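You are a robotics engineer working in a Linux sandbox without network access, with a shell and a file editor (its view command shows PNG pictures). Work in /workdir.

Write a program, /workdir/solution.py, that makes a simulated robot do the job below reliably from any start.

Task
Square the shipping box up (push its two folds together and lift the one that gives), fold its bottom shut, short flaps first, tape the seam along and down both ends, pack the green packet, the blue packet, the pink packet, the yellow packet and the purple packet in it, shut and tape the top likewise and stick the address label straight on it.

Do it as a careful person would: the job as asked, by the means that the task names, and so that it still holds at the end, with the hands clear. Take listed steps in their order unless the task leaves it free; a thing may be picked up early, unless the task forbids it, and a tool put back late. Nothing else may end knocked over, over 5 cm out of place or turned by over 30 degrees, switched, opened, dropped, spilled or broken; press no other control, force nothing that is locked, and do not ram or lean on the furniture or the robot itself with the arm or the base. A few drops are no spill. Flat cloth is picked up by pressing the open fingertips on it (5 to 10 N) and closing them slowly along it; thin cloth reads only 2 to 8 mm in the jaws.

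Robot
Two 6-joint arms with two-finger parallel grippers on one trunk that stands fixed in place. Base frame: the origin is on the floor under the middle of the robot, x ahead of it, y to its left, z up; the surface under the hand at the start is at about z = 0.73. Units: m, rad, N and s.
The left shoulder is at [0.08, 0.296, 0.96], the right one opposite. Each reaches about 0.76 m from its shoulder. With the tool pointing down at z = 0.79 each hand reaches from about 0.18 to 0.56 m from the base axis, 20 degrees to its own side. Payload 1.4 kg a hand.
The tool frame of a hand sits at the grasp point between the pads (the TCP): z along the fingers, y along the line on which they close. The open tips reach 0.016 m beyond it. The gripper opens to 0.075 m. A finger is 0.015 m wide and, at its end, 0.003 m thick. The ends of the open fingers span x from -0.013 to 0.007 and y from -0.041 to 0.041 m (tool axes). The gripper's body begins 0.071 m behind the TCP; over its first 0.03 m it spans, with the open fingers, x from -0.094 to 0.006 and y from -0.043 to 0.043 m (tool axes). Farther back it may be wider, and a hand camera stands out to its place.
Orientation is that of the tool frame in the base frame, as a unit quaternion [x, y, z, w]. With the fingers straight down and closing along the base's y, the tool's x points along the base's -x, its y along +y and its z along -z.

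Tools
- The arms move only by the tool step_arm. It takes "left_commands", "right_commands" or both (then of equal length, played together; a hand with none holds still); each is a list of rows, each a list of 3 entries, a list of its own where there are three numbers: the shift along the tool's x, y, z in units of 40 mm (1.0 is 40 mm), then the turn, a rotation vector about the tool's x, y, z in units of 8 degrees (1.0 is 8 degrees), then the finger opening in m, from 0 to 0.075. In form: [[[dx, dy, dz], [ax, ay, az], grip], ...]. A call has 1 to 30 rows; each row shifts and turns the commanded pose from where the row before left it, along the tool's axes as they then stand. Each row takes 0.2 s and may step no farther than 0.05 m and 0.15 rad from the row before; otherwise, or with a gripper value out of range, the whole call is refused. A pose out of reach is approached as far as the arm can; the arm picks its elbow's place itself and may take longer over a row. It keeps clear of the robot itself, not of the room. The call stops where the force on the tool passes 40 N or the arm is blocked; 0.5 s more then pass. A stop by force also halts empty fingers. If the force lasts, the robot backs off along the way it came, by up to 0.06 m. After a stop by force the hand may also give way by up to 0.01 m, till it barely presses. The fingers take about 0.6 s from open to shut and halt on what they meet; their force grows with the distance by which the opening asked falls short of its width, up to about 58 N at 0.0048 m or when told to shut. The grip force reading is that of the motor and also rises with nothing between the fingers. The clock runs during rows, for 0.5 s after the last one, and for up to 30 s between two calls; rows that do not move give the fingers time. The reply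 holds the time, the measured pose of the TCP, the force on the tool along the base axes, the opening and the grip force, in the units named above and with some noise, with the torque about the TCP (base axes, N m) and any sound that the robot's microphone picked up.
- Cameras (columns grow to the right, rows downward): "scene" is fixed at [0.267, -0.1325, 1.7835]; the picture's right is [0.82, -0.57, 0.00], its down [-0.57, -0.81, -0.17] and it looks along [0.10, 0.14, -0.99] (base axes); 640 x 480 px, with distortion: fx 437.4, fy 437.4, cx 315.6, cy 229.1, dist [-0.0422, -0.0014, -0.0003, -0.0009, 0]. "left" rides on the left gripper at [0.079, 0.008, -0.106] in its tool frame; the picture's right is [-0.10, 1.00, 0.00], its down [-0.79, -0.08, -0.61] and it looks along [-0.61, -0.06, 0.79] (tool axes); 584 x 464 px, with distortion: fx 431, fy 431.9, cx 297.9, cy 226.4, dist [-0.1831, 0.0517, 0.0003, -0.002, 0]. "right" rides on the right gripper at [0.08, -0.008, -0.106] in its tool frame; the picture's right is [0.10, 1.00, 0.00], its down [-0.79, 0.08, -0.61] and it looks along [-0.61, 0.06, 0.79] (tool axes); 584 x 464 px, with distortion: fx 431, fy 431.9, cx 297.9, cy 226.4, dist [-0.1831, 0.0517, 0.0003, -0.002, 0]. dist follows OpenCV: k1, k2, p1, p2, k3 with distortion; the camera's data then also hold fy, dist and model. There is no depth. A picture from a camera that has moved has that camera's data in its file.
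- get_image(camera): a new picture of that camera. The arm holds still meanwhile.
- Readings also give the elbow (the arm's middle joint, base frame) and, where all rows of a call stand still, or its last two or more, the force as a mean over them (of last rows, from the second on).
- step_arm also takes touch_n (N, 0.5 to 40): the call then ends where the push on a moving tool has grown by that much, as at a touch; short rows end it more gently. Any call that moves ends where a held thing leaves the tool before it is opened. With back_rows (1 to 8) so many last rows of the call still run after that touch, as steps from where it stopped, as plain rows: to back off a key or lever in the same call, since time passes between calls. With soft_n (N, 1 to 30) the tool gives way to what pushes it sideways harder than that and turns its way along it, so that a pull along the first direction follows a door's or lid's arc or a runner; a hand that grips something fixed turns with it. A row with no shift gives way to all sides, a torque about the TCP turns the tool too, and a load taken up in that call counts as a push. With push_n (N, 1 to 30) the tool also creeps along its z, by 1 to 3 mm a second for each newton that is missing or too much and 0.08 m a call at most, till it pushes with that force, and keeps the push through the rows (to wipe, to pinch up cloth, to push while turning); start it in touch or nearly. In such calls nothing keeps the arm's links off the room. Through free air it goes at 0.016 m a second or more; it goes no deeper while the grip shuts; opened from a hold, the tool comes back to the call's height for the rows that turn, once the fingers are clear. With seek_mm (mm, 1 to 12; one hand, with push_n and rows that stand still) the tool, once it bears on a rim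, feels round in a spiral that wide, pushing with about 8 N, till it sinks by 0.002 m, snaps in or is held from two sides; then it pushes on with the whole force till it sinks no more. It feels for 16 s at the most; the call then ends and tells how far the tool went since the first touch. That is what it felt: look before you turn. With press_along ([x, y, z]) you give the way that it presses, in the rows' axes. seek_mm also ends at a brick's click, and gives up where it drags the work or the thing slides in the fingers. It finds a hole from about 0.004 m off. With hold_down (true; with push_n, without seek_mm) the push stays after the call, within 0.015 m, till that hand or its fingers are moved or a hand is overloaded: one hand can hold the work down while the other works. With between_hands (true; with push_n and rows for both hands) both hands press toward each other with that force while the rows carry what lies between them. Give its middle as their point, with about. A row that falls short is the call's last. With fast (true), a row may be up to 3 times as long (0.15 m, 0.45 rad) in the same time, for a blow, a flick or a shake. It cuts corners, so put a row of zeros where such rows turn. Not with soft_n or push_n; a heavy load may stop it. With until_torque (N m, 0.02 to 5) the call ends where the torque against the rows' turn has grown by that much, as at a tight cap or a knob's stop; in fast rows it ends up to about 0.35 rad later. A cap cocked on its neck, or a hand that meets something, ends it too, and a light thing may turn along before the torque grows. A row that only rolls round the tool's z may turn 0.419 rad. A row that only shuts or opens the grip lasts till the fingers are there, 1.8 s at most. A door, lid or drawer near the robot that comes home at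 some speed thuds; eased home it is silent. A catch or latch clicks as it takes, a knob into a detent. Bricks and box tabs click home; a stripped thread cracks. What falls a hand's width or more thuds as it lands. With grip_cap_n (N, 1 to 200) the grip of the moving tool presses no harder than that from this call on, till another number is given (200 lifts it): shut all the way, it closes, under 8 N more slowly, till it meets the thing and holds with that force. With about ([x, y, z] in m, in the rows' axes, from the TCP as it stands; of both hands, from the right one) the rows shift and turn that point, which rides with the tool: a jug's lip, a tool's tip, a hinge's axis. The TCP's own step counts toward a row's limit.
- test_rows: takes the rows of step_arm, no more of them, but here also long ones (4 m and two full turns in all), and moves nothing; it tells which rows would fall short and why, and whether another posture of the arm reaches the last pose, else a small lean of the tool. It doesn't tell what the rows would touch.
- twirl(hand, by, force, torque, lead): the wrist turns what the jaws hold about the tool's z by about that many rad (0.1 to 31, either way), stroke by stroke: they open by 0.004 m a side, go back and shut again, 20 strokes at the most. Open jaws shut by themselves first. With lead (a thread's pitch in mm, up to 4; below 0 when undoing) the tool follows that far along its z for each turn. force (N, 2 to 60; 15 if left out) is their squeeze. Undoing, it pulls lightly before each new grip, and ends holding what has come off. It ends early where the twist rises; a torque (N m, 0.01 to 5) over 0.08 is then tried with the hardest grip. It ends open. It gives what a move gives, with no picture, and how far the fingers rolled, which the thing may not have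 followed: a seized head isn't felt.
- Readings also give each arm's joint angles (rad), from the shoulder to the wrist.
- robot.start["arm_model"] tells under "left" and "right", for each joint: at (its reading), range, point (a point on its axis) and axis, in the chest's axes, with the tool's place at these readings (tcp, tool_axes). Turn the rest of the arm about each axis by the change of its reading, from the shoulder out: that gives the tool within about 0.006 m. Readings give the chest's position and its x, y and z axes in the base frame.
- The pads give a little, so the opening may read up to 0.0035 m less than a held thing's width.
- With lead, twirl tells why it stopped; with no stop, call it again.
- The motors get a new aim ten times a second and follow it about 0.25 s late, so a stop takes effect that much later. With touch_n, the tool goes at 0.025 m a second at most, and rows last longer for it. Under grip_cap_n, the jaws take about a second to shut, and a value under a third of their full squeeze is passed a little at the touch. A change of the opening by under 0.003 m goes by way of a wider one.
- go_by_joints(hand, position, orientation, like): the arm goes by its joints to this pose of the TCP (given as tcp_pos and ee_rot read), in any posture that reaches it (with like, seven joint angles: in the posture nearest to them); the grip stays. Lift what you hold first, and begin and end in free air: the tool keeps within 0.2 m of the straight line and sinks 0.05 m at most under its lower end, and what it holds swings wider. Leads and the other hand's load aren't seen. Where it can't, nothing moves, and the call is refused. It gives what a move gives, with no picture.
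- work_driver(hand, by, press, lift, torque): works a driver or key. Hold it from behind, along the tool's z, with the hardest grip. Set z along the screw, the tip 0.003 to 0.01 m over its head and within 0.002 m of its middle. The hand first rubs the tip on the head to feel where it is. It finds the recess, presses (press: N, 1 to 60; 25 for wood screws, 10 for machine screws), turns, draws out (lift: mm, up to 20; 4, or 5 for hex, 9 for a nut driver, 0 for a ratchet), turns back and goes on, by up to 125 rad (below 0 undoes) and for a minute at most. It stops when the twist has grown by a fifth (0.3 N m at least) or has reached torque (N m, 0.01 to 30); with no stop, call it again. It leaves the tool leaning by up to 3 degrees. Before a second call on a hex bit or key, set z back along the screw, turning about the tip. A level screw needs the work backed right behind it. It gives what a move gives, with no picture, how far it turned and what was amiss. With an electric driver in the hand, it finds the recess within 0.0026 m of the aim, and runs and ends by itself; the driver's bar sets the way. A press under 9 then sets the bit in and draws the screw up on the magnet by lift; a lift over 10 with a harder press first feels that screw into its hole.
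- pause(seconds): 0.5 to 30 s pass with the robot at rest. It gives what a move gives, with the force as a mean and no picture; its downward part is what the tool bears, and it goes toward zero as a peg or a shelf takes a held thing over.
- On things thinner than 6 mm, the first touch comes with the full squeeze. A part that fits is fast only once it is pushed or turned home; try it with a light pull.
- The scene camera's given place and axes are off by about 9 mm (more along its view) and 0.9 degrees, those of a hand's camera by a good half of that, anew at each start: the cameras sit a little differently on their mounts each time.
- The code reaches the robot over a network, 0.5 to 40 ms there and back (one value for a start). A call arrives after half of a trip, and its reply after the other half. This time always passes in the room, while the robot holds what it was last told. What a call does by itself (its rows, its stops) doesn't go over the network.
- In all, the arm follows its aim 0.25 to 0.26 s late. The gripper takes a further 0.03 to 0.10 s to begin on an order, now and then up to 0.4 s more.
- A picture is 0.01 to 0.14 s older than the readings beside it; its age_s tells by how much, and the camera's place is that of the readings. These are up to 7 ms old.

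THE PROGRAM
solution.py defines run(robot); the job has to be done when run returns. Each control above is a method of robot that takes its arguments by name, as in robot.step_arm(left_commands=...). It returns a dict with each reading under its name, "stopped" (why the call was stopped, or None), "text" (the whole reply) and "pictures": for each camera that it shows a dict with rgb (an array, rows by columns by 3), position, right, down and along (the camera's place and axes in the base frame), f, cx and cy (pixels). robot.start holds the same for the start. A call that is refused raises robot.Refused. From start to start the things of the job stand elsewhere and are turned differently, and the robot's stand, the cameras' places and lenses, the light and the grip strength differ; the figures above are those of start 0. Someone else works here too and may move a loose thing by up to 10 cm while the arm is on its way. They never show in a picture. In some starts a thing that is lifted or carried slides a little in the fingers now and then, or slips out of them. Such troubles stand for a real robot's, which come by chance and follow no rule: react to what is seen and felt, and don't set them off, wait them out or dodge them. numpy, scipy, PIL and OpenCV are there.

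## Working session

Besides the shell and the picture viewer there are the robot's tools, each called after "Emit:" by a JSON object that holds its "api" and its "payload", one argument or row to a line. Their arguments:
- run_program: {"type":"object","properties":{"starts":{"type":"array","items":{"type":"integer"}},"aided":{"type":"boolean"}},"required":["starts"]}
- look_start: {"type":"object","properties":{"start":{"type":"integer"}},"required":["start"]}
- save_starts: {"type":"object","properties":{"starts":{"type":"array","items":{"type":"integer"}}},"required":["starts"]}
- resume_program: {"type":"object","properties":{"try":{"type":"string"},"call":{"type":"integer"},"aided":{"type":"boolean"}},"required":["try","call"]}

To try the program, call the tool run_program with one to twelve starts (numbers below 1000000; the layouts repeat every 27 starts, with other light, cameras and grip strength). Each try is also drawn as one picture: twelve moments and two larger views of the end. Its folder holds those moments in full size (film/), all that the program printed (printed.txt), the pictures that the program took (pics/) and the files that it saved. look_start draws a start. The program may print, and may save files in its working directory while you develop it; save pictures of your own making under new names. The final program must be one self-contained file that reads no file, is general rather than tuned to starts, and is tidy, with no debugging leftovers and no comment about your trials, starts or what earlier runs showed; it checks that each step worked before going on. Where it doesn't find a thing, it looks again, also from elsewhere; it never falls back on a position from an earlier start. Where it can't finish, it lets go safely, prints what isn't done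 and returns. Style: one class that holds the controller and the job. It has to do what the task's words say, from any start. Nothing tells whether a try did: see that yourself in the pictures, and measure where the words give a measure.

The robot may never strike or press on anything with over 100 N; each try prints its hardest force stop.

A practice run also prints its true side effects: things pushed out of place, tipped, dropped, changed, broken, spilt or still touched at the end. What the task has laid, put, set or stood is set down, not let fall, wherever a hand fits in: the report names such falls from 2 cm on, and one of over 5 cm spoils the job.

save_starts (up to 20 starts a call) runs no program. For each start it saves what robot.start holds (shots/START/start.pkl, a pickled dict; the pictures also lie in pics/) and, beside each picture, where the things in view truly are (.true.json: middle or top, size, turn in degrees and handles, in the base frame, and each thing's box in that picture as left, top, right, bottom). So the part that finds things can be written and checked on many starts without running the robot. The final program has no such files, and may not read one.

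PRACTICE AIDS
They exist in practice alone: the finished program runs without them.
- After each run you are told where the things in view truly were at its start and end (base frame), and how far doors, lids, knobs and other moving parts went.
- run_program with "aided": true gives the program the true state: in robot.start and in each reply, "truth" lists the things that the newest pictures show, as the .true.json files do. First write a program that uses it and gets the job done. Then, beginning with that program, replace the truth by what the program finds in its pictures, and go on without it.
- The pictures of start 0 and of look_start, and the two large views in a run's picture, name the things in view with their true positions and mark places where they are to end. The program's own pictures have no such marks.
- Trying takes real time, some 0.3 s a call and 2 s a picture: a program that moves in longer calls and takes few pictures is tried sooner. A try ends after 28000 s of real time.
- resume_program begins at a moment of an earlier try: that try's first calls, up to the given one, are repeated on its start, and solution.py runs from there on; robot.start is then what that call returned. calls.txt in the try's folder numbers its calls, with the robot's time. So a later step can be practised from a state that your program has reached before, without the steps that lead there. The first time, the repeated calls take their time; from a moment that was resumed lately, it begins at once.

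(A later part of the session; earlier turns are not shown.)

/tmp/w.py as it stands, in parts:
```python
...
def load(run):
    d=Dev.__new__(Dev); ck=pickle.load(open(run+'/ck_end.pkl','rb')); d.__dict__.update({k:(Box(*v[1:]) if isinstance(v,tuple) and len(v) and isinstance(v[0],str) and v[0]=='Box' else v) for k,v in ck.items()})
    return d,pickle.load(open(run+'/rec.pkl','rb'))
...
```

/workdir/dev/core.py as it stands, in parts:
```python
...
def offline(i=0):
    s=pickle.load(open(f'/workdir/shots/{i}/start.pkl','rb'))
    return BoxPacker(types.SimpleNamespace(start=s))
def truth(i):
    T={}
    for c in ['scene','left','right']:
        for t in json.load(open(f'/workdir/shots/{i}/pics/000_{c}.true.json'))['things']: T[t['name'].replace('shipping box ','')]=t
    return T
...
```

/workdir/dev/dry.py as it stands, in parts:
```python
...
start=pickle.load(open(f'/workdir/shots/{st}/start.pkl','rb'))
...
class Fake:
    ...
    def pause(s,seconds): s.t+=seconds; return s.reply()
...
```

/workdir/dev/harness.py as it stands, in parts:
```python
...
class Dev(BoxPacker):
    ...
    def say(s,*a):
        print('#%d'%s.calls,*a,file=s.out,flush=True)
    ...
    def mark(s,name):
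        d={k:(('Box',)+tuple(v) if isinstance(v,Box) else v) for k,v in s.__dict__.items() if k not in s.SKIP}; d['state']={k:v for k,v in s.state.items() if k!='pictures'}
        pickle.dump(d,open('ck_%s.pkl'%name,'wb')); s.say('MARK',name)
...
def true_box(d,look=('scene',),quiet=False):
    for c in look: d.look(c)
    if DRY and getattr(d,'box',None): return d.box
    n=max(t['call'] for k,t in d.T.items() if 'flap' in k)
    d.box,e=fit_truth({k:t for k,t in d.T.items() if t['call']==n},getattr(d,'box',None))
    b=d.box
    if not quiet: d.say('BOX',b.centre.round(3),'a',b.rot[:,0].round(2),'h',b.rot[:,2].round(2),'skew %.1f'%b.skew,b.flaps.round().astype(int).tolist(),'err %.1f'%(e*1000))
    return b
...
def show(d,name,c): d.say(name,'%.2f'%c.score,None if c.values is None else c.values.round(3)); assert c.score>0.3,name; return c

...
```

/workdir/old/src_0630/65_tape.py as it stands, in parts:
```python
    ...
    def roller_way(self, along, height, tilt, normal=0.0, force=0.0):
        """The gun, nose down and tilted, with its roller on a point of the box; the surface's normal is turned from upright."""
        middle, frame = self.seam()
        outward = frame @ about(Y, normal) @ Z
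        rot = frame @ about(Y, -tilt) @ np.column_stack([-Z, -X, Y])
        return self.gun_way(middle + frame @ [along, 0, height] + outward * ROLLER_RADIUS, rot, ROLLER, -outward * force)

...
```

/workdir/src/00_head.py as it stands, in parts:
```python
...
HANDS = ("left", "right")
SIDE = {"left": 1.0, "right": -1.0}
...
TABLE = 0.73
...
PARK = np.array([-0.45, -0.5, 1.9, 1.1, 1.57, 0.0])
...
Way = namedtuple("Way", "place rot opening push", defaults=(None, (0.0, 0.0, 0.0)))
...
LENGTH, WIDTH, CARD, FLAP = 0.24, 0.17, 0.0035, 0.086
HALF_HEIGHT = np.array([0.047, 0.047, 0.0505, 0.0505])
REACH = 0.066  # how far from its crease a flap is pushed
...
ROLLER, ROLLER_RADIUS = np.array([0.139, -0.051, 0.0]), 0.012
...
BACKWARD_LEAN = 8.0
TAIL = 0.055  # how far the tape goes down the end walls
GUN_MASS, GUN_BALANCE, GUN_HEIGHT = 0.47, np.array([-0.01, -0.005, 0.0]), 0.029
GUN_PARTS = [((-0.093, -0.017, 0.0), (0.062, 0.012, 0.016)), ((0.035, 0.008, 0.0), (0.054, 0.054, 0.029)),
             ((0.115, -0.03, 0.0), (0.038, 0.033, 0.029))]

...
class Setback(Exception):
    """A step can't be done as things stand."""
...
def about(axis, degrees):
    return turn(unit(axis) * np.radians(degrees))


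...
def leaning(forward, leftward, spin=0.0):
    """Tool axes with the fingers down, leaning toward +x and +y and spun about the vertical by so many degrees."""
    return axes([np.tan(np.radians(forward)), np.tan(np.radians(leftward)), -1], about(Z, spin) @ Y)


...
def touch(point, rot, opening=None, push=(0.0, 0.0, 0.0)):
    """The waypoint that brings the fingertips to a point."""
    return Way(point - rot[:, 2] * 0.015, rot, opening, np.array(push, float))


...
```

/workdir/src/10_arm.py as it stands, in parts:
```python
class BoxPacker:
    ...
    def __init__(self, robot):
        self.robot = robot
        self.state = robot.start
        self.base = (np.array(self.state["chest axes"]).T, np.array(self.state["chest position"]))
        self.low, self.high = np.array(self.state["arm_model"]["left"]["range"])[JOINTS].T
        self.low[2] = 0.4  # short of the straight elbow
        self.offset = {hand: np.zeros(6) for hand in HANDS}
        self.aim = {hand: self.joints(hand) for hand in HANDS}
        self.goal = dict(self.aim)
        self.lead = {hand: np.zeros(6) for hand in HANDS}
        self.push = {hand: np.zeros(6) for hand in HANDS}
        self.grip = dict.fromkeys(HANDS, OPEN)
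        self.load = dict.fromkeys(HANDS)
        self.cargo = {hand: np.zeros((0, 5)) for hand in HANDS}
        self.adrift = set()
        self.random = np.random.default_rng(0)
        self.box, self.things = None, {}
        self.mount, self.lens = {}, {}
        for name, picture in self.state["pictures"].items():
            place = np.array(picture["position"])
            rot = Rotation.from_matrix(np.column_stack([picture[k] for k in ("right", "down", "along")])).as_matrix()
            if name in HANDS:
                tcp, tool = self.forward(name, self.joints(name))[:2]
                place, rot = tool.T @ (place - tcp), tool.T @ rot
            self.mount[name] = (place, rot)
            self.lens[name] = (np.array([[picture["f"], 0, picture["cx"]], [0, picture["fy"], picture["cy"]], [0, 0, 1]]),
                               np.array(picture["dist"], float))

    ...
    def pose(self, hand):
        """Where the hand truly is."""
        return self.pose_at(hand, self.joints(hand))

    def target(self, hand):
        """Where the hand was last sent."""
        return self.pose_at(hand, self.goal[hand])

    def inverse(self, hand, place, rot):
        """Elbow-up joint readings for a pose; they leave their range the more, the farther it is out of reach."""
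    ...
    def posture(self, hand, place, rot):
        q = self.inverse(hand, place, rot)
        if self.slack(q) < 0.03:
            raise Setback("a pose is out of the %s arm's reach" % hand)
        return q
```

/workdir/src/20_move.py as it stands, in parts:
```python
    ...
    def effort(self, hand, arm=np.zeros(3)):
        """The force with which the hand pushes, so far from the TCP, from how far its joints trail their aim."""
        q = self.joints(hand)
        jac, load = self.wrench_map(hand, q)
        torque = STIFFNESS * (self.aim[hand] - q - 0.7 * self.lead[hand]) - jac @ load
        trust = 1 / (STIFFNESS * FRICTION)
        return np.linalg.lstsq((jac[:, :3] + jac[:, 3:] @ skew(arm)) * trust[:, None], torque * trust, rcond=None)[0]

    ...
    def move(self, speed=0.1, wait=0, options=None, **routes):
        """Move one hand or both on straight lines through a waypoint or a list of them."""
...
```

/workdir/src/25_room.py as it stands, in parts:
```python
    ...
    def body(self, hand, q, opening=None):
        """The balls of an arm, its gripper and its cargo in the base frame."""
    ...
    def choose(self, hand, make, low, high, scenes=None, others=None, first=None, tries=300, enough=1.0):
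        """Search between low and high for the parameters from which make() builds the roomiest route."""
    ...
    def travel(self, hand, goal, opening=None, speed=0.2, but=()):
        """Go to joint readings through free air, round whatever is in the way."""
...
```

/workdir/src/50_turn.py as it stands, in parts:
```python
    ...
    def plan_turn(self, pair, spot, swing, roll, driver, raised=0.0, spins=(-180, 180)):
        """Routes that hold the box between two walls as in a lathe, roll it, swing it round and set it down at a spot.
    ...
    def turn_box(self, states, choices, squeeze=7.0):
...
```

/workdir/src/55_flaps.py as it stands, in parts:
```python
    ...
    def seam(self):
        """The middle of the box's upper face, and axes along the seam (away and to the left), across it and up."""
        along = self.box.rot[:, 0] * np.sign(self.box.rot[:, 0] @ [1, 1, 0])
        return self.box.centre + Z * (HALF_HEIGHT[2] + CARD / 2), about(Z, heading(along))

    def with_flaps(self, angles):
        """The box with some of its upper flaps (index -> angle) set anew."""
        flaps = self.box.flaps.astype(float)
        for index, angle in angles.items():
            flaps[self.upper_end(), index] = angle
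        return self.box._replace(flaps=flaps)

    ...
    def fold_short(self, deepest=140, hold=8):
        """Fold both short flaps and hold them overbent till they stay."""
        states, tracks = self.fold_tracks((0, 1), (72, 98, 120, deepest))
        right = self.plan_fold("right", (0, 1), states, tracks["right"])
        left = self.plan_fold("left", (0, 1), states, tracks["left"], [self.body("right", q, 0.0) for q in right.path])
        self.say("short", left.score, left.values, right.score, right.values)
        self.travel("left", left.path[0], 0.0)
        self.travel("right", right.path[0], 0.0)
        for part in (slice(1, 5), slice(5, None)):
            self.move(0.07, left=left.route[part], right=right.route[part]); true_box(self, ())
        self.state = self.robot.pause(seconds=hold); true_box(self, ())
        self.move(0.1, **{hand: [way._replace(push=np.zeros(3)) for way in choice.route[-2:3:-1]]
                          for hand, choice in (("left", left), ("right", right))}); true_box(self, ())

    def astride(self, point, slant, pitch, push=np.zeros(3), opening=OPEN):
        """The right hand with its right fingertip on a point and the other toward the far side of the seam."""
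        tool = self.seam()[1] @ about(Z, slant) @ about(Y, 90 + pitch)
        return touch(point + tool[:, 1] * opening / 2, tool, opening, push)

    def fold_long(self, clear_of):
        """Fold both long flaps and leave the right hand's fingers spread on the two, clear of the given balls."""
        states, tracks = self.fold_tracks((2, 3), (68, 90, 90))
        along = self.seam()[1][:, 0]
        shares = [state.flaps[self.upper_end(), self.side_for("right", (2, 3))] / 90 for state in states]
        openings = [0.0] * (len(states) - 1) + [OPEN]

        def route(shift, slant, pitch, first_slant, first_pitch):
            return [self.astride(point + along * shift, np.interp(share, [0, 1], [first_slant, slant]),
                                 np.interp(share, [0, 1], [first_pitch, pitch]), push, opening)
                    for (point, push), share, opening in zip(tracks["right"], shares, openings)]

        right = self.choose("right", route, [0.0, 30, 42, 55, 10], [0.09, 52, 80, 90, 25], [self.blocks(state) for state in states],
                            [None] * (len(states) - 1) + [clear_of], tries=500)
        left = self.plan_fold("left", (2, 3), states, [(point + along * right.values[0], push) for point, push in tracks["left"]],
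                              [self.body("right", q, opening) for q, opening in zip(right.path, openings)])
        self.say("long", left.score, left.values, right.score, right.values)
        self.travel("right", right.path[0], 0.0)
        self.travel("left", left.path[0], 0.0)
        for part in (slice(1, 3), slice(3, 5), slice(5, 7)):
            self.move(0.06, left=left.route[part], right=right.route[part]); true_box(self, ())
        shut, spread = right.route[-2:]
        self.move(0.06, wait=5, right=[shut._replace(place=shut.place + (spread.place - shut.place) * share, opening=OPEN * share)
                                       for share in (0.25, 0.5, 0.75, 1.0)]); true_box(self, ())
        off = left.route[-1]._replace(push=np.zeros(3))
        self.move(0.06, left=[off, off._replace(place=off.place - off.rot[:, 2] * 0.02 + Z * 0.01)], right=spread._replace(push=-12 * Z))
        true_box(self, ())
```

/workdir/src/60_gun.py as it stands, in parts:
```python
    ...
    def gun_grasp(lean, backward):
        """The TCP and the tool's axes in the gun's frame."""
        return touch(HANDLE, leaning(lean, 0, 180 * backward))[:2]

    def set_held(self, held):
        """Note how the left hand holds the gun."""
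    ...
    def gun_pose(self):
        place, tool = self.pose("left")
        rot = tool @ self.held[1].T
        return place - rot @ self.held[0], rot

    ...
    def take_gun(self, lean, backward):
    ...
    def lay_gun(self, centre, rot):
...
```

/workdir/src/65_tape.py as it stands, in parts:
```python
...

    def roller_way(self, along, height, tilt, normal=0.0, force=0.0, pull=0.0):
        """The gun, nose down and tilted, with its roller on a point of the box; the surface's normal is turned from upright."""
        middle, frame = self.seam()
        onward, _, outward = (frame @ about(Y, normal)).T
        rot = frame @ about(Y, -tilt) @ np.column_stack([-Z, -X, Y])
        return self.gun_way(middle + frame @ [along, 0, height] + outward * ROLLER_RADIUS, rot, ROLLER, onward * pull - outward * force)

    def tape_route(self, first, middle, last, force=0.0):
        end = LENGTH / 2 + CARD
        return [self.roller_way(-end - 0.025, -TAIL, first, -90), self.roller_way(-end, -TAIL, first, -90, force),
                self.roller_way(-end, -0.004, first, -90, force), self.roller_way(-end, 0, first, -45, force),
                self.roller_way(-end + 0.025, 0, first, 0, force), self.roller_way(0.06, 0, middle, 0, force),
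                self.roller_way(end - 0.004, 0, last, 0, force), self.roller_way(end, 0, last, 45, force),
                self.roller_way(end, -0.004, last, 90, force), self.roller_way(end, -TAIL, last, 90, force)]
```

View /workdir/v/m.png

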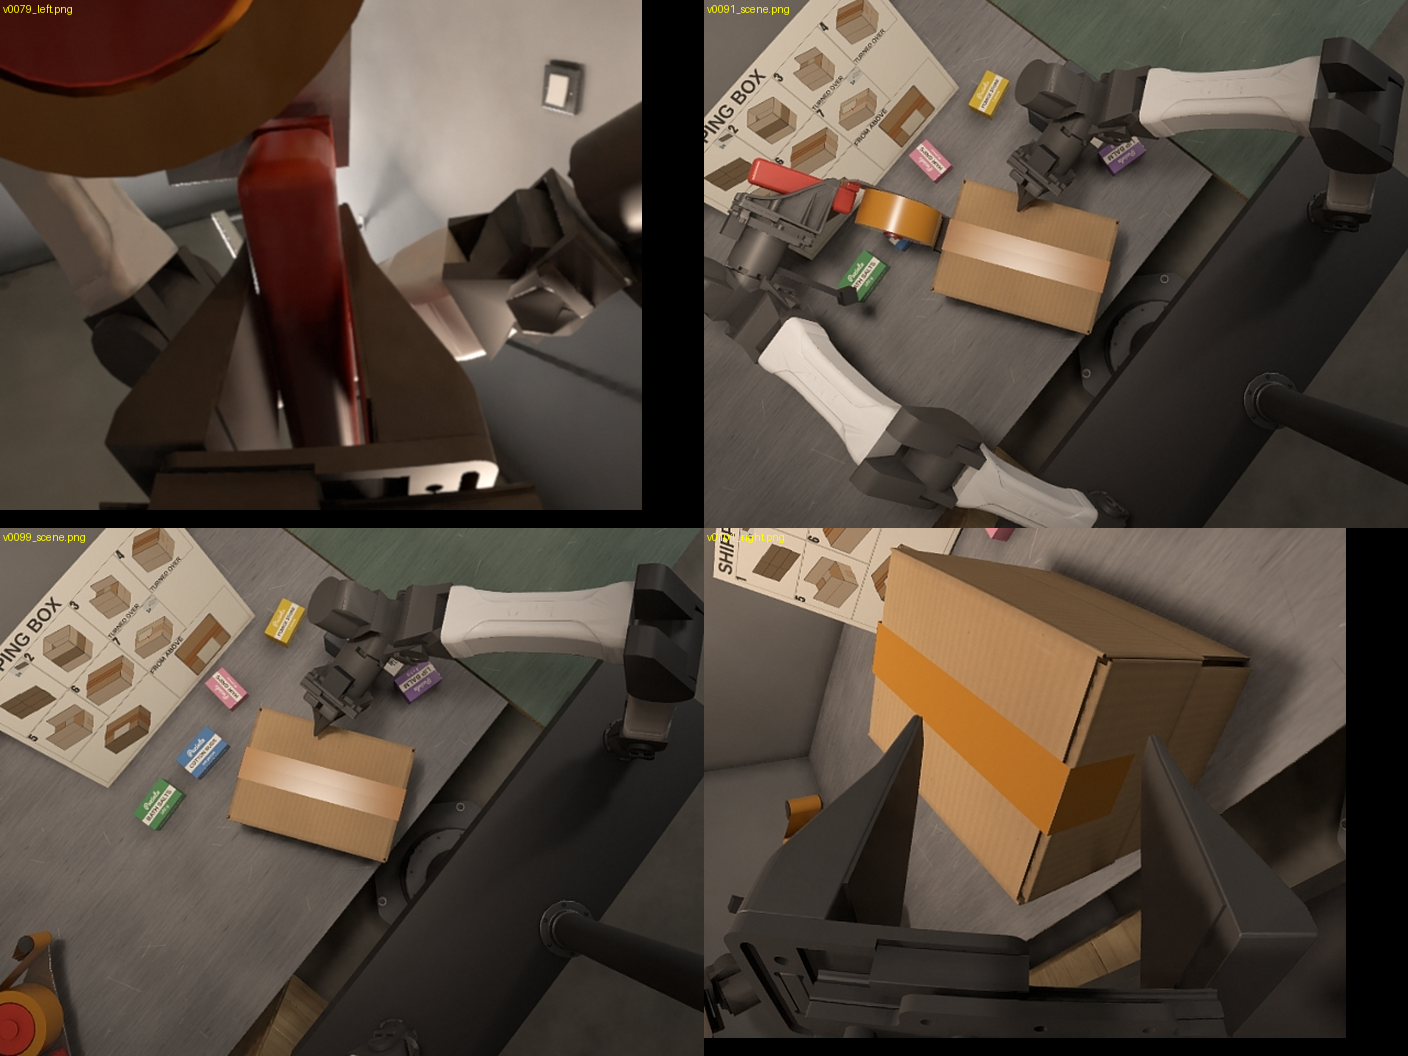

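```bash
cd /workdir
cat > /tmp/l.py <<'E'
exec(open('/workdir/dev/core.py').read())
for i in range(27):
    T=truth(i); o='%2d '%i
    for k in ('shipping box','red tape gun','green packet','blue packet','pink packet','yellow packet','purple packet','address label'):
        t=T.get(k); o+=(' %4.0f %4.0f %4.0f|'%(t['centre'][0]*1000,t['centre'][1]*1000,t['yaw']) if t else ' '*15+'|')
    print(o)
print([ (k,t) for k,t in T.items() if 'leaf' in k or 'feeder' in k or 'label' in k])
import glob
for r in pickle.load(open('/workdir/runs/039_start9/rec.pkl','rb')):
    for t in r['reply'].get('truth') or []:
        if 'leaf' in t['name'] or 'feeder' in t['name']: print(t)
E
echo "    box            gun             green           blue            pink            yellow          purple          label"; python3 /tmp/l.py
```

```text
    box            gun             green           blue            pink            yellow          purple          label
 0   424  229  -87|               |  629  300  128|  650  190   -1|  623   90  -56|  648  -28   73|  332 -142 -152|  465 -124  -85|
 1   365  185  -90|  424  409   10|  570  216  122|  581  106   -4|  605   25  -71|  564 -117   83|  222 -171  108|  430 -200  -90|
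 2   492  249  -95|               |  677  343 -101|  683  221 -145|  641 -158  -95|  664  -52   37|  403 -128  137|  516 -130  -89|
 3   415  235  -90|               |  610  320  -87|  610  200  -92|  637   57   10|  623 -127  -37|  359 -153 -110|  480 -150  -90|
 4   439  210  -80|               |  658  253  162|  655  146 -121|  618 -164 -109|  660   17   78|  365 -197  -20|  474 -183  -85|
 5   365  284  -92|               |  569  377  -91|  578  259 -104|  561  163   22|  583   20  -36|  284  -57   39|  413  -98  -90|
 6   383  223  -73|               |  602  330  -92|  631  206 -148|  639   64  -95|  666 -114   53|  388 -148  -52|  487 -142  -88|
 7   285  190  -83|               |  548  239  -90|  507  136   25|  536    2  -68|  542  -89  175|  220 -175 -158|  372 -186  -72|
 8   415  185  -90|               |  610  270  -87|  610  150  -92|  610  -36  108|  642 -129  -35|  383 -235 -109|  480 -200  -90|
 9   415  185  -90|               |  610  270  -87|  610  150  -92|  654   33   -7|  651 -132  -78|  391 -200   75|  480 -200  -90|
10   448  154  -89|               |  727  265  171|  646  144   86|  761 -199   50|  658  -13 -122|  479 -190 -159|  579 -197  -87|
11   415  185  -90|  474  409   10|  610  270  -87|  605  171   12|  659   53   68|  380 -230  103|  277 -244 -110|  480 -200  -90|
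12   465  185  -90|  524  409   10|  660  270  -87|  660  150  -92|  657   38  -86|  682  -55  171|  360 -159 -142|  530 -200  -90|
13   415  285  -90|               |  610  370  -87|  610  250  -92|  635  131  154|  625   37  -66|  335 -147   44|  480 -100  -90|
14   354  183  -72|               |  623  262  -87|  589  130  -75|  640  -29   82|  651 -133   69|  366 -186 -109|  490 -170 -102|
15   420  202  -99|               |  635  268   25|  629  129   30|  591    7  114|  634 -102   44|  354 -127   68|  475 -186  -85|
16   415  235  -90|               |  610  320  -87|  610  200  -92|  633   83  -59|  649 -114 -131|  293 -139   33|  480 -150  -90|
17   467  214 -103|               |  677  261   17|  694  149 -117|  646   41  -80|  668  -68 -148|  394 -186   33|  507 -175  -81|
18   415  235  -90|               |  610  320  -87|  652   22 -179|  645  102   34|  632 -137 -128|  324 -164 -134|  480 -150  -90|
19   413  243  -82|               |  695  371  -80|  690  160   -1|  636   59  -27|  664  -52  -24|  412 -116   56|  518 -101  -88|
20   465  235  -90|               |  691  310  -61|  679  186  -25|  657   88  -86|  694  -23 -129|  368 -111 -108|  530 -150  -90|
21   371  285  -90|  410  532   15|  580  377  -16|  568  235  173|  600  140 -133|  485  -73  112|  245  -98  101|  339  -76  -89|
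22   411  156  -83|               |  679  279  -82|  686  167 -100|  671   71   -2|  703  -78  161|  421 -203  -27|  523 -191  -96|
23   378  262  -83|  471  470   -2|  573  345  -95|  613  163  -99|  611   53 -127|  560  -42   11|  256 -107   31|  430 -150  -90|
24   421  274  -79|               |  663  337  -76|  651  215 -156|  697  -19   49|  677  115  107|  387  -95   50|  523  -92  -91|
25   364  192  -74|               |  609  263  -98|  646  142  -87|  639   46  -15|  631 -150 -139|  351 -196 -110|  458 -169  -91|
26   415  185  -90|               |  610  270  -87|  625  159    3|  607   50  109|  648 -100   85|  373 -187  156|  480 -200  -90|
[('address label', {'name': 'address label', 'centre': [0.48, -0.2, 0.805], 'size': [0.076, 0.114, 0.0], 'yaw': -90.0, 'tilt': 0, 'foot_top_z': [0.804, 0.806], 'box': [530, 220, 612, 332]})]
{'name': 'label feeder', 'centre': [0.506, -0.2, 0.767], 'size': [0.12, 0.118, 0.075], 'yaw': -90.0, 'tilt': 0, 'foot_top_z': [0.73, 0.805]}
{'name': 'parcel leaflet', 'centre': [0.804, 0.1, 0.863], 'size': [0.42, 0.193, 0.265], 'yaw': -90.0, 'tilt': 0, 'foot_top_z': [0.73, 0.995]}
```

View /workdir/start0/pics/000_scene.png

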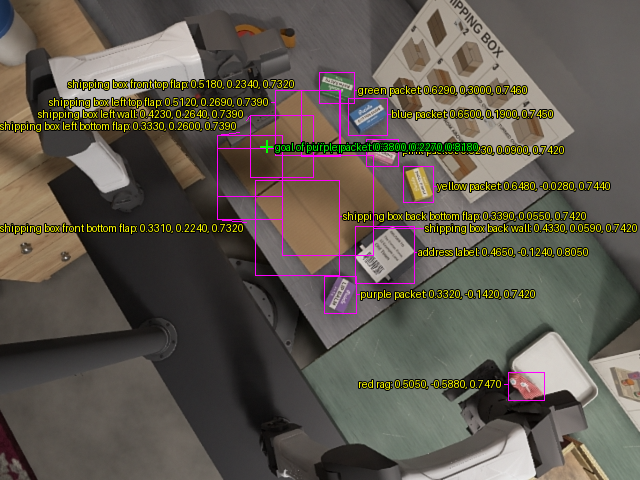

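```bash
cd /workdir && cat > dev/t_pick.py <<'E'
exec(open('/workdir/dev/core.py').read())
NAMES=('green','blue','pink','yellow','purple')
def world(i):
    b=offline(0); T=truth(i); b.box=None
    for n in NAMES:
        t=T[n+' packet']; b.things[n]=[(np.array(t['centre']),about(Z,t['yaw']),np.array(t['size'])/2)]
    l=T['address label']; R=about(Z,l['yaw']+90); b.things['feeder']=[(np.array(l['centre'])+R@[0.026,0,-0.0375],R,np.array([0.06,0.06,0.0375]))]
    x=max(T[n+' packet']['centre'][0] for n in NAMES)+0.045; R=about(Y,36)
    b.things['card']=[(np.array([x,0.1,TABLE])+R@[0.003,0,0.165],R,np.array([0.003,0.25,0.165]))]
    return b,T
if __name__=='__main__':
  for i in range(27):
    b,T=world(i); o='%2d '%i
    for n in NAMES:
        c,R,h=b.things.pop(n)[0]; best=None
        if h[1]>h[0]: R=R@about(Z,90); h=h[[1,0,2]]
        for hand in HANDS:
            if SIDE[hand]*c[1]<-0.1: continue
            for spin in (0,180):
                def route(lean,off,side):
                    t=R@about(Z,spin+off)@leaning(lean,side); p=c+Z*(h[2]-0.018)+t[:,2]*[1,1,0]*0.008
                    return [touch(p+Z*0.05,t,0.072),touch(p,t,0.072)]
                ch=b.choose(hand,route,[-60,-20,-10],[60,20,10],tries=120)
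                if best is None or ch.score>best[0]: best=(ch.score,hand[0],ch.values)
        o+=' %s%5.1f L%3.0f o%3.0f|'%(best[1],best[0],*best[2][:2])
    print(o,flush=True)
E
python3 -c "
exec(open('/workdir/dev/core.py').read())
T=truth(0); print({k:t['size'] for k,t in T.items() if 'packet' in k}); b=offline(0); print(b.low,b.high)"; time python3 dev/t_pick.py
```

```text
{'green packet': [0.08, 0.05, 0.032], 'blue packet': [0.082, 0.052, 0.03], 'pink packet': [0.068, 0.044, 0.024], 'yellow packet': [0.075, 0.046, 0.028], 'purple packet': [0.074, 0.05, 0.024]}
[-2.5831 -1.5359  0.4    -1.5359  0.0349 -2.0595] [3.0194 2.0595 3.0543 1.5359 3.1067 2.0595]
 0  l  1.5 L-28 o-18| l  1.5 L 43 o-19| l  1.5 L 39 o -4| r  0.7 L 51 o  3| r  1.5 L 29 o 12|
 1  l  1.5 L-28 o-18| l  1.5 L 43 o-19| l  1.4 L 45 o 18| r  1.1 L 19 o -9| r  1.1 L-28 o  9|
 2  l  1.0 L 47 o-20| l  1.5 L 41 o -9| r -1.9 L 60 o  1| r -1.8 L 38 o -3| r  1.5 L  0 o  0|
 3  l  1.5 L 38 o 17| l  1.5 L 27 o 17| l  1.5 L 37 o  2| r -0.0 L 32 o  9| r  1.5 L-26 o 11|
 4  l  1.5 L 45 o 16| l  1.5 L 44 o-20| r -0.4 L 24 o  1| r  0.1 L 55 o-18| r  1.5 L 30 o -4|
 5  l  1.5 L  0 o  0| l  1.5 L  0 o  0| l  1.2 L 45 o-18| l  1.5 L 43 o-10| l  1.5 L 37 o -7|
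 6  l  1.5 L 38 o 17| l  1.5 L 39 o  1| l  1.0 L 47 o 20| r  0.8 L 42 o 10| r  1.5 L 30 o 16|
 7  l  1.5 L  0 o  0| l  1.5 L  0 o  0| r  1.5 L 35 o -7| l  1.5 L 40 o-16| r -0.4 L-21 o-20|
 8  l  1.5 L 38 o 17| l  1.5 L 47 o 17| l  1.5 L 43 o 16| r  1.3 L 30 o 12| r  1.5 L 31 o  1|
 9  l  1.5 L 38 o 17| l  1.5 L 47 o 17| l  1.5 L 44 o-18| r  0.4 L 48 o-20| r  1.2 L 33 o-14|
10  l  1.5 L 45 o 16| l  1.4 L-33 o 12| r -0.8 L 59 o-13| r  0.7 L 49 o-20| r  1.5 L 29 o-16|
11  l  1.5 L 38 o 17| l  1.5 L 23 o -4| r  0.2 L 53 o-20| r  1.5 L -8 o-17| r  1.5 L-26 o 11|
12  l  1.4 L 47 o 17| l  1.5 L 46 o 20| l  1.0 L 47 o 20| r  1.1 L 48 o  9| r  1.5 L  0 o  0|
13  l  1.5 L-19 o -4| l  1.5 L 27 o 17| l  1.5 L 31 o -1| l  1.5 L 42 o 16| r  1.5 L 29 o  9|
14  l  1.5 L 38 o 17| l  1.5 L 47 o 17| r  0.0 L 50 o -2| r -0.0 L 53 o 10| r  1.3 L  9 o 18|
15  l  1.5 L 38 o 17| l  1.5 L 33 o  0| l  1.5 L 37 o -7| r -0.7 L 31 o -2| r  1.5 L-23 o 20|
16  l  1.5 L 38 o 17| l  1.5 L 27 o 17| l  1.5 L 38 o  5| r  0.1 L 46 o  4| r  1.5 L  0 o  0|
17  l  1.5 L 34 o-10| l -0.0 L 56 o-20| l  1.1 L 40 o 15| r  0.0 L 41 o-20| r  1.5 L 34 o 18|
18  l  1.5 L 38 o 17| l  1.5 L 44 o -7| l  1.5 L 34 o -8| r  0.4 L 34 o -9| r  1.0 L  0 o  0|
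19  l -2.3 L 60 o 20| l  1.2 L 49 o -8| l  1.0 L 47 o 15| r -0.4 L 49 o 15| r  1.5 L 28 o-14|
20  l  1.4 L 49 o 17| l  1.5 L 37 o -2| l  1.5 L 43 o 20| r -1.8 L 60 o-20| r  1.5 L  0 o  0|
21  l  1.5 L 38 o 17| l  1.5 L 13 o-16| l  1.5 L-25 o  7| r  1.2 L 40 o -3| l  0.4 L 17 o-10|
22  l  1.5 L 46 o 20| l -2.8 L-39 o 20| l  1.1 L 46 o -8| r  1.0 L 50 o 19| r  1.2 L-32 o-20|
23  l  1.5 L  0 o  0| l  1.5 L 27 o 17| l  1.4 L 40 o-20| r  1.3 L 20 o-16| r  1.1 L -8 o 13|
24  l  1.5 L 47 o 20| l  1.5 L 36 o-15| r -0.9 L 60 o  9| l  1.4 L 47 o 12| l  1.5 L 18 o-10|
25  l  1.5 L-19 o -4| l  1.5 L 44 o 19| l  1.5 L 39 o -4| r  1.0 L 33 o 20| r  1.5 L-27 o  5|
26  l  1.5 L 38 o 17| l  1.1 L 23 o -4| l  1.5 L 31 o -3| r  0.5 L 49 o-12| r  1.5 L-31 o-10|
real	0m9.235s
user	0m9.353s
sys	0m0.060s
```

```bash
cd /workdir && cat > /tmp/f.py <<'E'
import sys; sys.path.insert(0,'/tmp')
from w import *
d,rec=load('runs/042_start9'); d.out=sys.stdout; d.load['left']=None; d.cargo['left']=np.zeros((0,5)); b0=d.box
for roll in (90,-90):
 for spot1,sw1,spot2,sw2 in (((0.39,0.13),0,(0.37,0.13),0),((0.39,0.17),-10,(0.37,0.15),10),((0.39,0.13),0,(0.36,0.12),30),((0.39,0.08),10,(0.36,0.1),20)):
  for drv in HANDS:
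    d.box=b0; st,c=d.plan_turn((2,3),spot1,sw1,roll,drv); d.box=st[-1]; st2,c2=d.plan_turn((2,3),spot2,sw2,roll,drv,0.015)
    print(roll,spot1,sw1,spot2,sw2,drv,*['%s %.2f %s'%(h[0],x[h].score,x[h].values.round()) for x in (c,c2) for h in HANDS],flush=True)
E
time python3 /tmp/f.py
```

```text
90 (0.39, 0.13) 0 (0.37, 0.13) 0 left l 0.73 [-116.   25.   14.] r 1.50 [103. -29.  15.] l 1.09 [158.  25.  16.] r 1.40 [ 39. -21.  24.]
90 (0.39, 0.13) 0 (0.37, 0.13) 0 right l 1.50 [ 0.  0. 20.] r 0.20 [167. -11. -36.] l 1.16 [-57. -11.  11.] r 1.44 [-101.  -29.  -40.]
90 (0.39, 0.17) -10 (0.37, 0.15) 10 left l 0.47 [-37.  21. -38.] r 1.50 [ 36. -24.  30.] l 1.21 [-55. -20. -42.] r 1.50 [ 63. -22.  39.]
90 (0.39, 0.17) -10 (0.37, 0.15) 10 right l 1.48 [-77.   1.  18.] r 1.23 [-31.  25.  -1.] l 1.41 [-103.  -10.   29.] r 1.06 [-83.  -4. -33.]
90 (0.39, 0.13) 0 (0.36, 0.12) 30 left l 0.64 [-117.   25.   15.] r 1.50 [ 39. -35.  32.] l -1.90 [134.  26.  29.] r 1.13 [ 63. -33.  29.]
90 (0.39, 0.13) 0 (0.36, 0.12) 30 right l 1.50 [ 0.  0. 20.] r 0.94 [-10.  25.  21.] l -0.20 [-29. -27.  13.] r -2.91 [101.  17.  42.]
90 (0.39, 0.08) 10 (0.36, 0.1) 20 left l 1.21 [-110.   25.   25.] r 1.50 [ 60. -32.  11.] l -1.12 [172.  39.  42.] r 1.50 [ 65. -35.  33.]
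90 (0.39, 0.08) 10 (0.36, 0.1) 20 right l 1.10 [-78. -18.   9.] r 0.04 [-176.  -22.  -42.] l 0.21 [  4. -35.  18.] r -4.15 [-73. -42. -42.]
-90 (0.39, 0.13) 0 (0.37, 0.13) 0 left l 1.06 [-28.  25.  13.] r 1.50 [ 42. -33.  34.] l 1.09 [-103.  -11.  -31.] r 1.50 [ 66. -25.  34.]
-90 (0.39, 0.13) 0 (0.37, 0.13) 0 right l 1.50 [ 0.  0. 20.] r 1.03 [ 87. -41. -26.] l 1.50 [ 7.  6. 27.] r -0.95 [-15. -30. -41.]
-90 (0.39, 0.17) -10 (0.37, 0.15) 10 left l 1.31 [154. -39. -42.] r 1.28 [ 26. -24.  24.] l -0.08 [180. -21.  -0.] r 1.50 [ 90. -14.  27.]
-90 (0.39, 0.17) -10 (0.37, 0.15) 10 right l 1.05 [-69.  -7.  18.] r 1.03 [ 88. -32.  -9.] l 1.50 [-24.   1.  25.] r 1.02 [135.   3.  22.]
-90 (0.39, 0.13) 0 (0.36, 0.12) 30 left l 1.43 [-22.  26.  12.] r 1.50 [ 51. -30.  37.] l -2.10 [86.  3. 32.] r 1.06 [ 46. -33.  34.]
-90 (0.39, 0.13) 0 (0.36, 0.12) 30 right l 1.50 [ 0.  0. 20.] r 1.35 [ 84. -42. -38.] l -0.33 [-30. -26.  14.] r -0.50 [-14. -22. -41.]
-90 (0.39, 0.08) 10 (0.36, 0.1) 20 left l 0.29 [-10.  18.  23.] r 1.50 [ 58. -18.  38.] l -2.05 [70. 18. 34.] r 1.40 [ 87. -35.  18.]
-90 (0.39, 0.08) 10 (0.36, 0.1) 20 right l 1.12 [-54. -23.   8.] r 0.95 [-94.  28.  28.] l -0.38 [-17. -35.  40.] r -2.43 [ -1. -42. -39.]
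real	0m15.843s
user	0m15.477s
sys	0m0.081s
```

```bash
cd /workdir && python3 - <<'E'
s=open('src/65_tape.py').read()
s=s.replace("force=0.0, pull=0.0):","force=0.0):").replace("onward, _, outward = (frame @ about(Y, normal)).T","outward = frame @ about(Y, normal) @ Z").replace("onward * pull - outward * force","-outward * force")
s=s[:s.index("    def tape_route(")]+'''    def tape_route(self):
        """The gun's poses from the near wall over the top to the far wall, the cut and the way back."""
        return [self.roller_way(*place) for place in (
            (-END - 0.025, -TAIL, 0, -90), (-END, -TAIL, 0, -90), (-END, 0.008, 0, -90), (-END + 0.03, 0, 0), (-0.06, 0, 0),
            (0, 0, -10), (0.06, 0, -25), (0.085, 0, LAST_TILT), (END + 0.015, 0, LAST_TILT), (END, -TAIL, LAST_TILT, 90),
            (END + 0.02, -TAIL, CUT_TILT, 90), (END + 0.02, 0.015, CUT_TILT, 90))]

    def gun_sweep(self, part):
        """The balls that the left arm and the gun fill on a part of the taping route."""
        kept = self.held, self.load["left"], self.cargo["left"]
        self.set_held(self.gun_grasp(BACKWARD_LEAN, True))
        balls = np.vstack([self.body("left", self.inverse("left", *way[:2]), 0.022) for way in self.tape_route()[part]])
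        self.held, self.load["left"], self.cargo["left"] = kept
        return balls

    def roller(self):
        """Where the roller's axle is, along the seam, across it and above it."""
        (middle, frame), (centre, rot) = self.seam(), self.gun_pose()
        return (centre + rot @ ROLLER - middle) @ frame

    def tape_seam(self):
        """Roll the tape up the near wall, along the seam and down the far wall, and cut it. The right hand holds the box."""
        way, (middle, frame) = self.roller_way, self.seam()

        def roll(*ways, speed=0.05):
            self.move(speed, left=list(ways)); where(self)
            return str(self.state.get("heard"))

        def aside(along, *angles):
            return [self.astride(middle + frame @ [along, -0.062, height], *angles, -Z * push, 0.0) for height, push in ((0.025, 0), (0.002, 12))]

        hold = self.choose("right", aside, [-0.04, 40, 30], [0.03, 110, 70], others=[self.gun_sweep(slice(4, None))] * 2)
        self.say("hold", hold.score, hold.values)
        self.travel("left", self.posture("left", *self.tape_route()[0][:2]), speed=0.15)
        roll(way(-END, -TAIL, 0, -90), way(-END, -TAIL, 0, -90, WALL_PRESS), speed=0.03)
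        roll(way(-END, -0.01, 0, -90, WALL_PRESS), way(-END, 0.008, 0, -90, 2.5), speed=0.04)
        if self.roller()[0] < -END:
            raise Setback("the roller didn't get onto the box")
        roll(way(-END + 0.03, 0, 0, 0, TOP_PRESS), way(-0.06, 0, 0, 0, TOP_PRESS))
        place, tool = self.target("right")
        self.move(0.12, right=[Way(place, tool), Way(place + Z * 0.02, tool)] + hold.route)
        roll(way(0, 0, -10, 0, TOP_PRESS), way(0.06, 0, -25, 0, TOP_PRESS), way(0.085, 0, LAST_TILT, 0, TOP_PRESS))
        lead = self.roller()[0] - 0.085
        roll(way(END - lead, 0, LAST_TILT, 0, TOP_PRESS), way(END + 0.012 - lead, 0, LAST_TILT, 0, 4.5), speed=0.04)
        if self.roller()[2] > 0.003:
            raise Setback("the roller didn't get over the far edge")
        roll(way(END, -0.02, LAST_TILT, 90), way(END, -0.02, LAST_TILT, 90, WALL_PRESS), way(END, -TAIL, LAST_TILT, 90, WALL_PRESS), speed=0.04)
        roll(way(END, -TAIL, CUT_TILT, 90, 2.0), speed=0.04)
        roll(*self.tape_route()[-2:], speed=0.08)
        self.move(0.12, right=[hold.route[1]._replace(push=np.zeros(3)), hold.route[0]])
'''
open('src/65_tape.py','w').write(s)
s=open('src/00_head.py').read()
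s=s.replace("TAIL = 0.055  # how far the tape goes down the end walls\n","""TAIL = 0.055  # how far the tape goes down the end walls
WALL_PRESS, TOP_PRESS = 4.7, 6.0  # enough to stick the tape, too little to twist the gun in the jaws
LAST_TILT, CUT_TILT = -52.0, -28.0  # on the far wall the blade stands clear at the first and bites at the second
""").replace("HALF_HEIGHT = np","END = LENGTH / 2 + CARD\nHALF_HEIGHT = np")
s=s.replace("        self.box, self.things = None, {}\n","        self.box, self.things, self.held = None, {}, None\n")
open('src/00_head.py','w').write(s)
s=open('src/55_flaps.py').read()
s=s.replace("def fold_long(self, clear_of):","def fold_long(self):").replace("spread on the two, clear of the given balls.","spread on the two, clear of the tape's start.").replace("[clear_of]","[self.gun_sweep(slice(5))]")
open('src/55_flaps.py','w').write(s)
E
cat >> dev/harness.py <<'E'
def where(d):
    c,G=d.gun_pose(); m,F=d.seam(); p=d.roller()
    d.say('   roller',(p*1000).round(1),'force',(F.T@d.effort('left',c+G@ROLLER-d.pose('left')[0])).round(1),'tilt %.0f'%np.degrees(np.arcsin(G[:,0]@F[:,0])))
E
cat > dev/e17.py <<'E'
def roll(d,spot,swing,raised):
    best=max((d.plan_turn((2,3),spot,swing,90,drv,raised) for drv in HANDS*2),key=lambda p:min(c.score for c in p[1].values()))
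    for h,c in best[1].items(): show(d,h,c)
    d.turn_box(*best); return true_box(d)
def main(d):
    true_box(d); d.lay_gun(*d.gun_rest)
    roll(d,(0.39,0.16),-8,0); d.mark('side')
    b=roll(d,(0.38,0.11),8,0.015); d.mark('upright'); assert b.rot[2,2]>0.99
    for hold in (5,10,20):
        d.fold_short(112,hold) if hold==5 else again(d,hold)
    if DRY: d.box=d.with_flaps({0:90,1:90})
    d.mark('short2')
    d.travel('left',PARK); true_box(d)
    d.fold_long(); true_box(d); d.mark('long2')
    if DRY: d.box=d.with_flaps({2:90,3:90})
    assert d.box.flaps[1,2:].min()>80
    d.take_gun(BACKWARD_LEAN,True); d.tape_seam(); d.lay_gun(*d.gun_rest); d.travel('right',PARK); true_box(d); d.mark('taped2')
def again(d,hold):
    d.move(0.1,**{h:r[5:] for h,r in d.last.items()}); true_box(d,())
    d.state=d.robot.pause(seconds=hold); true_box(d,())
    d.move(0.1,**{h:[w._replace(push=np.zeros(3)) for w in r[-2:3:-1]] for h,r in d.last.items()}); true_box(d,())
Dev.SKIP+=('last',)
E
python3 - <<'E'
s=open('/workdir/src/55_flaps.py').read()
s=s.replace("(72, 98, 120, deepest))","(72, 92, (92 + deepest) / 2, deepest))").replace('''        self.say("short", left''','''        self.last = dict(left=left.route, right=right.route)
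        self.say("short", left''')
open('/workdir/src/55_flaps.py','w').write(s)
E
python3 dev/mk.py dev/e17.py runs/042_start9/ck_end.pkl && time python3 dev/dry.py 9 resume && grep -v '|' /tmp/dry/log.txt | cut -c1-200 | grep -v "roller\|tips on" | tail -20
```

```text
resume at call 101
Traceback (most recent call last):
  File "solution.py", line 1156, in run
    try: main(d)
         ~~~~^^^
  File "solution.py", line 1248, in main
    d.fold_short(112,hold) if hold==5 else again(d,hold)
    ~~~~~~~~~~~~^^^^^^^^^^
  File "solution.py", line 912, in fold_short
    self.move(0.07, left=left.route[part], right=right.route[part]); true_box(self, ())
    ~~~~~~~~~^^^^^^^^^^^^^^^^^^^^^^^^^^^^^^^^^^^^^^^^^^^^^^^^^^^^^^
  File "solution.py", line 333, in move
    tracks[hand] += [(self.posture(hand, a.place + (b.place - a.place) * share, a.rot @ turn(twist * share)),
                      ~~~~~~~~~~~~^^^^^^^^^^^^^^^^^^^^^^^^^^^^^^^^^^^^^^^^^^^^^^^^^^^^^^^^^^^^^^^^^^^^^^^^^^
  File "solution.py", line 227, in posture
    raise Setback("a pose is out of the %s arm's reach" % hand)
Setback: a pose is out of the left arm's reach

dry: 56 s, 130 calls
#128 MARK upright
#128 short -3.982298248144928 [-153.5857   18.3053   40.      -45.       38.1702  -33.6115] 1.1700446851498847 [-145.3071  -39.0247   40.       20.7446    9.6781  -11.6514]
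#130 Traceback (most recent call last):
  File "solution.py", line 1156, in run
    try: main(d)
         ~~~~^^^
  File "solution.py", line 1248, in main
    d.fold_short(112,hold) if hold==5 else again(d,hold)
    ~~~~~~~~~~~~^^^^^^^^^^
  File "solution.py", line 912, in fold_short
    self.move(0.07, left=left.route[part], right=right.route[part]); true_box(self, ())
    ~~~~~~~~~^^^^^^^^^^^^^^^^^^^^^^^^^^^^^^^^^^^^^^^^^^^^^^^^^^^^^^
  File "solution.py", line 333, in move
    tracks[hand] += [(self.posture(hand, a.place + (b.place - a.place) * share, a.rot @ turn(twist * share)),
                      ~~~~~~~~~~~~^^^^^^^^^^^^^^^^^^^^^^^^^^^^^^^^^^^^^^^^^^^^^^^^^^^^^^^^^^^^^^^^^^^^^^^^^^
  File "solution.py", line 227, in posture
    raise Setback("a pose is out of the %s arm's reach" % hand)
Setback: a pose is out of the left arm's reach

#130 MARK end
real	0m12.696s
user	0m12.513s
sys	0m0.070s
```

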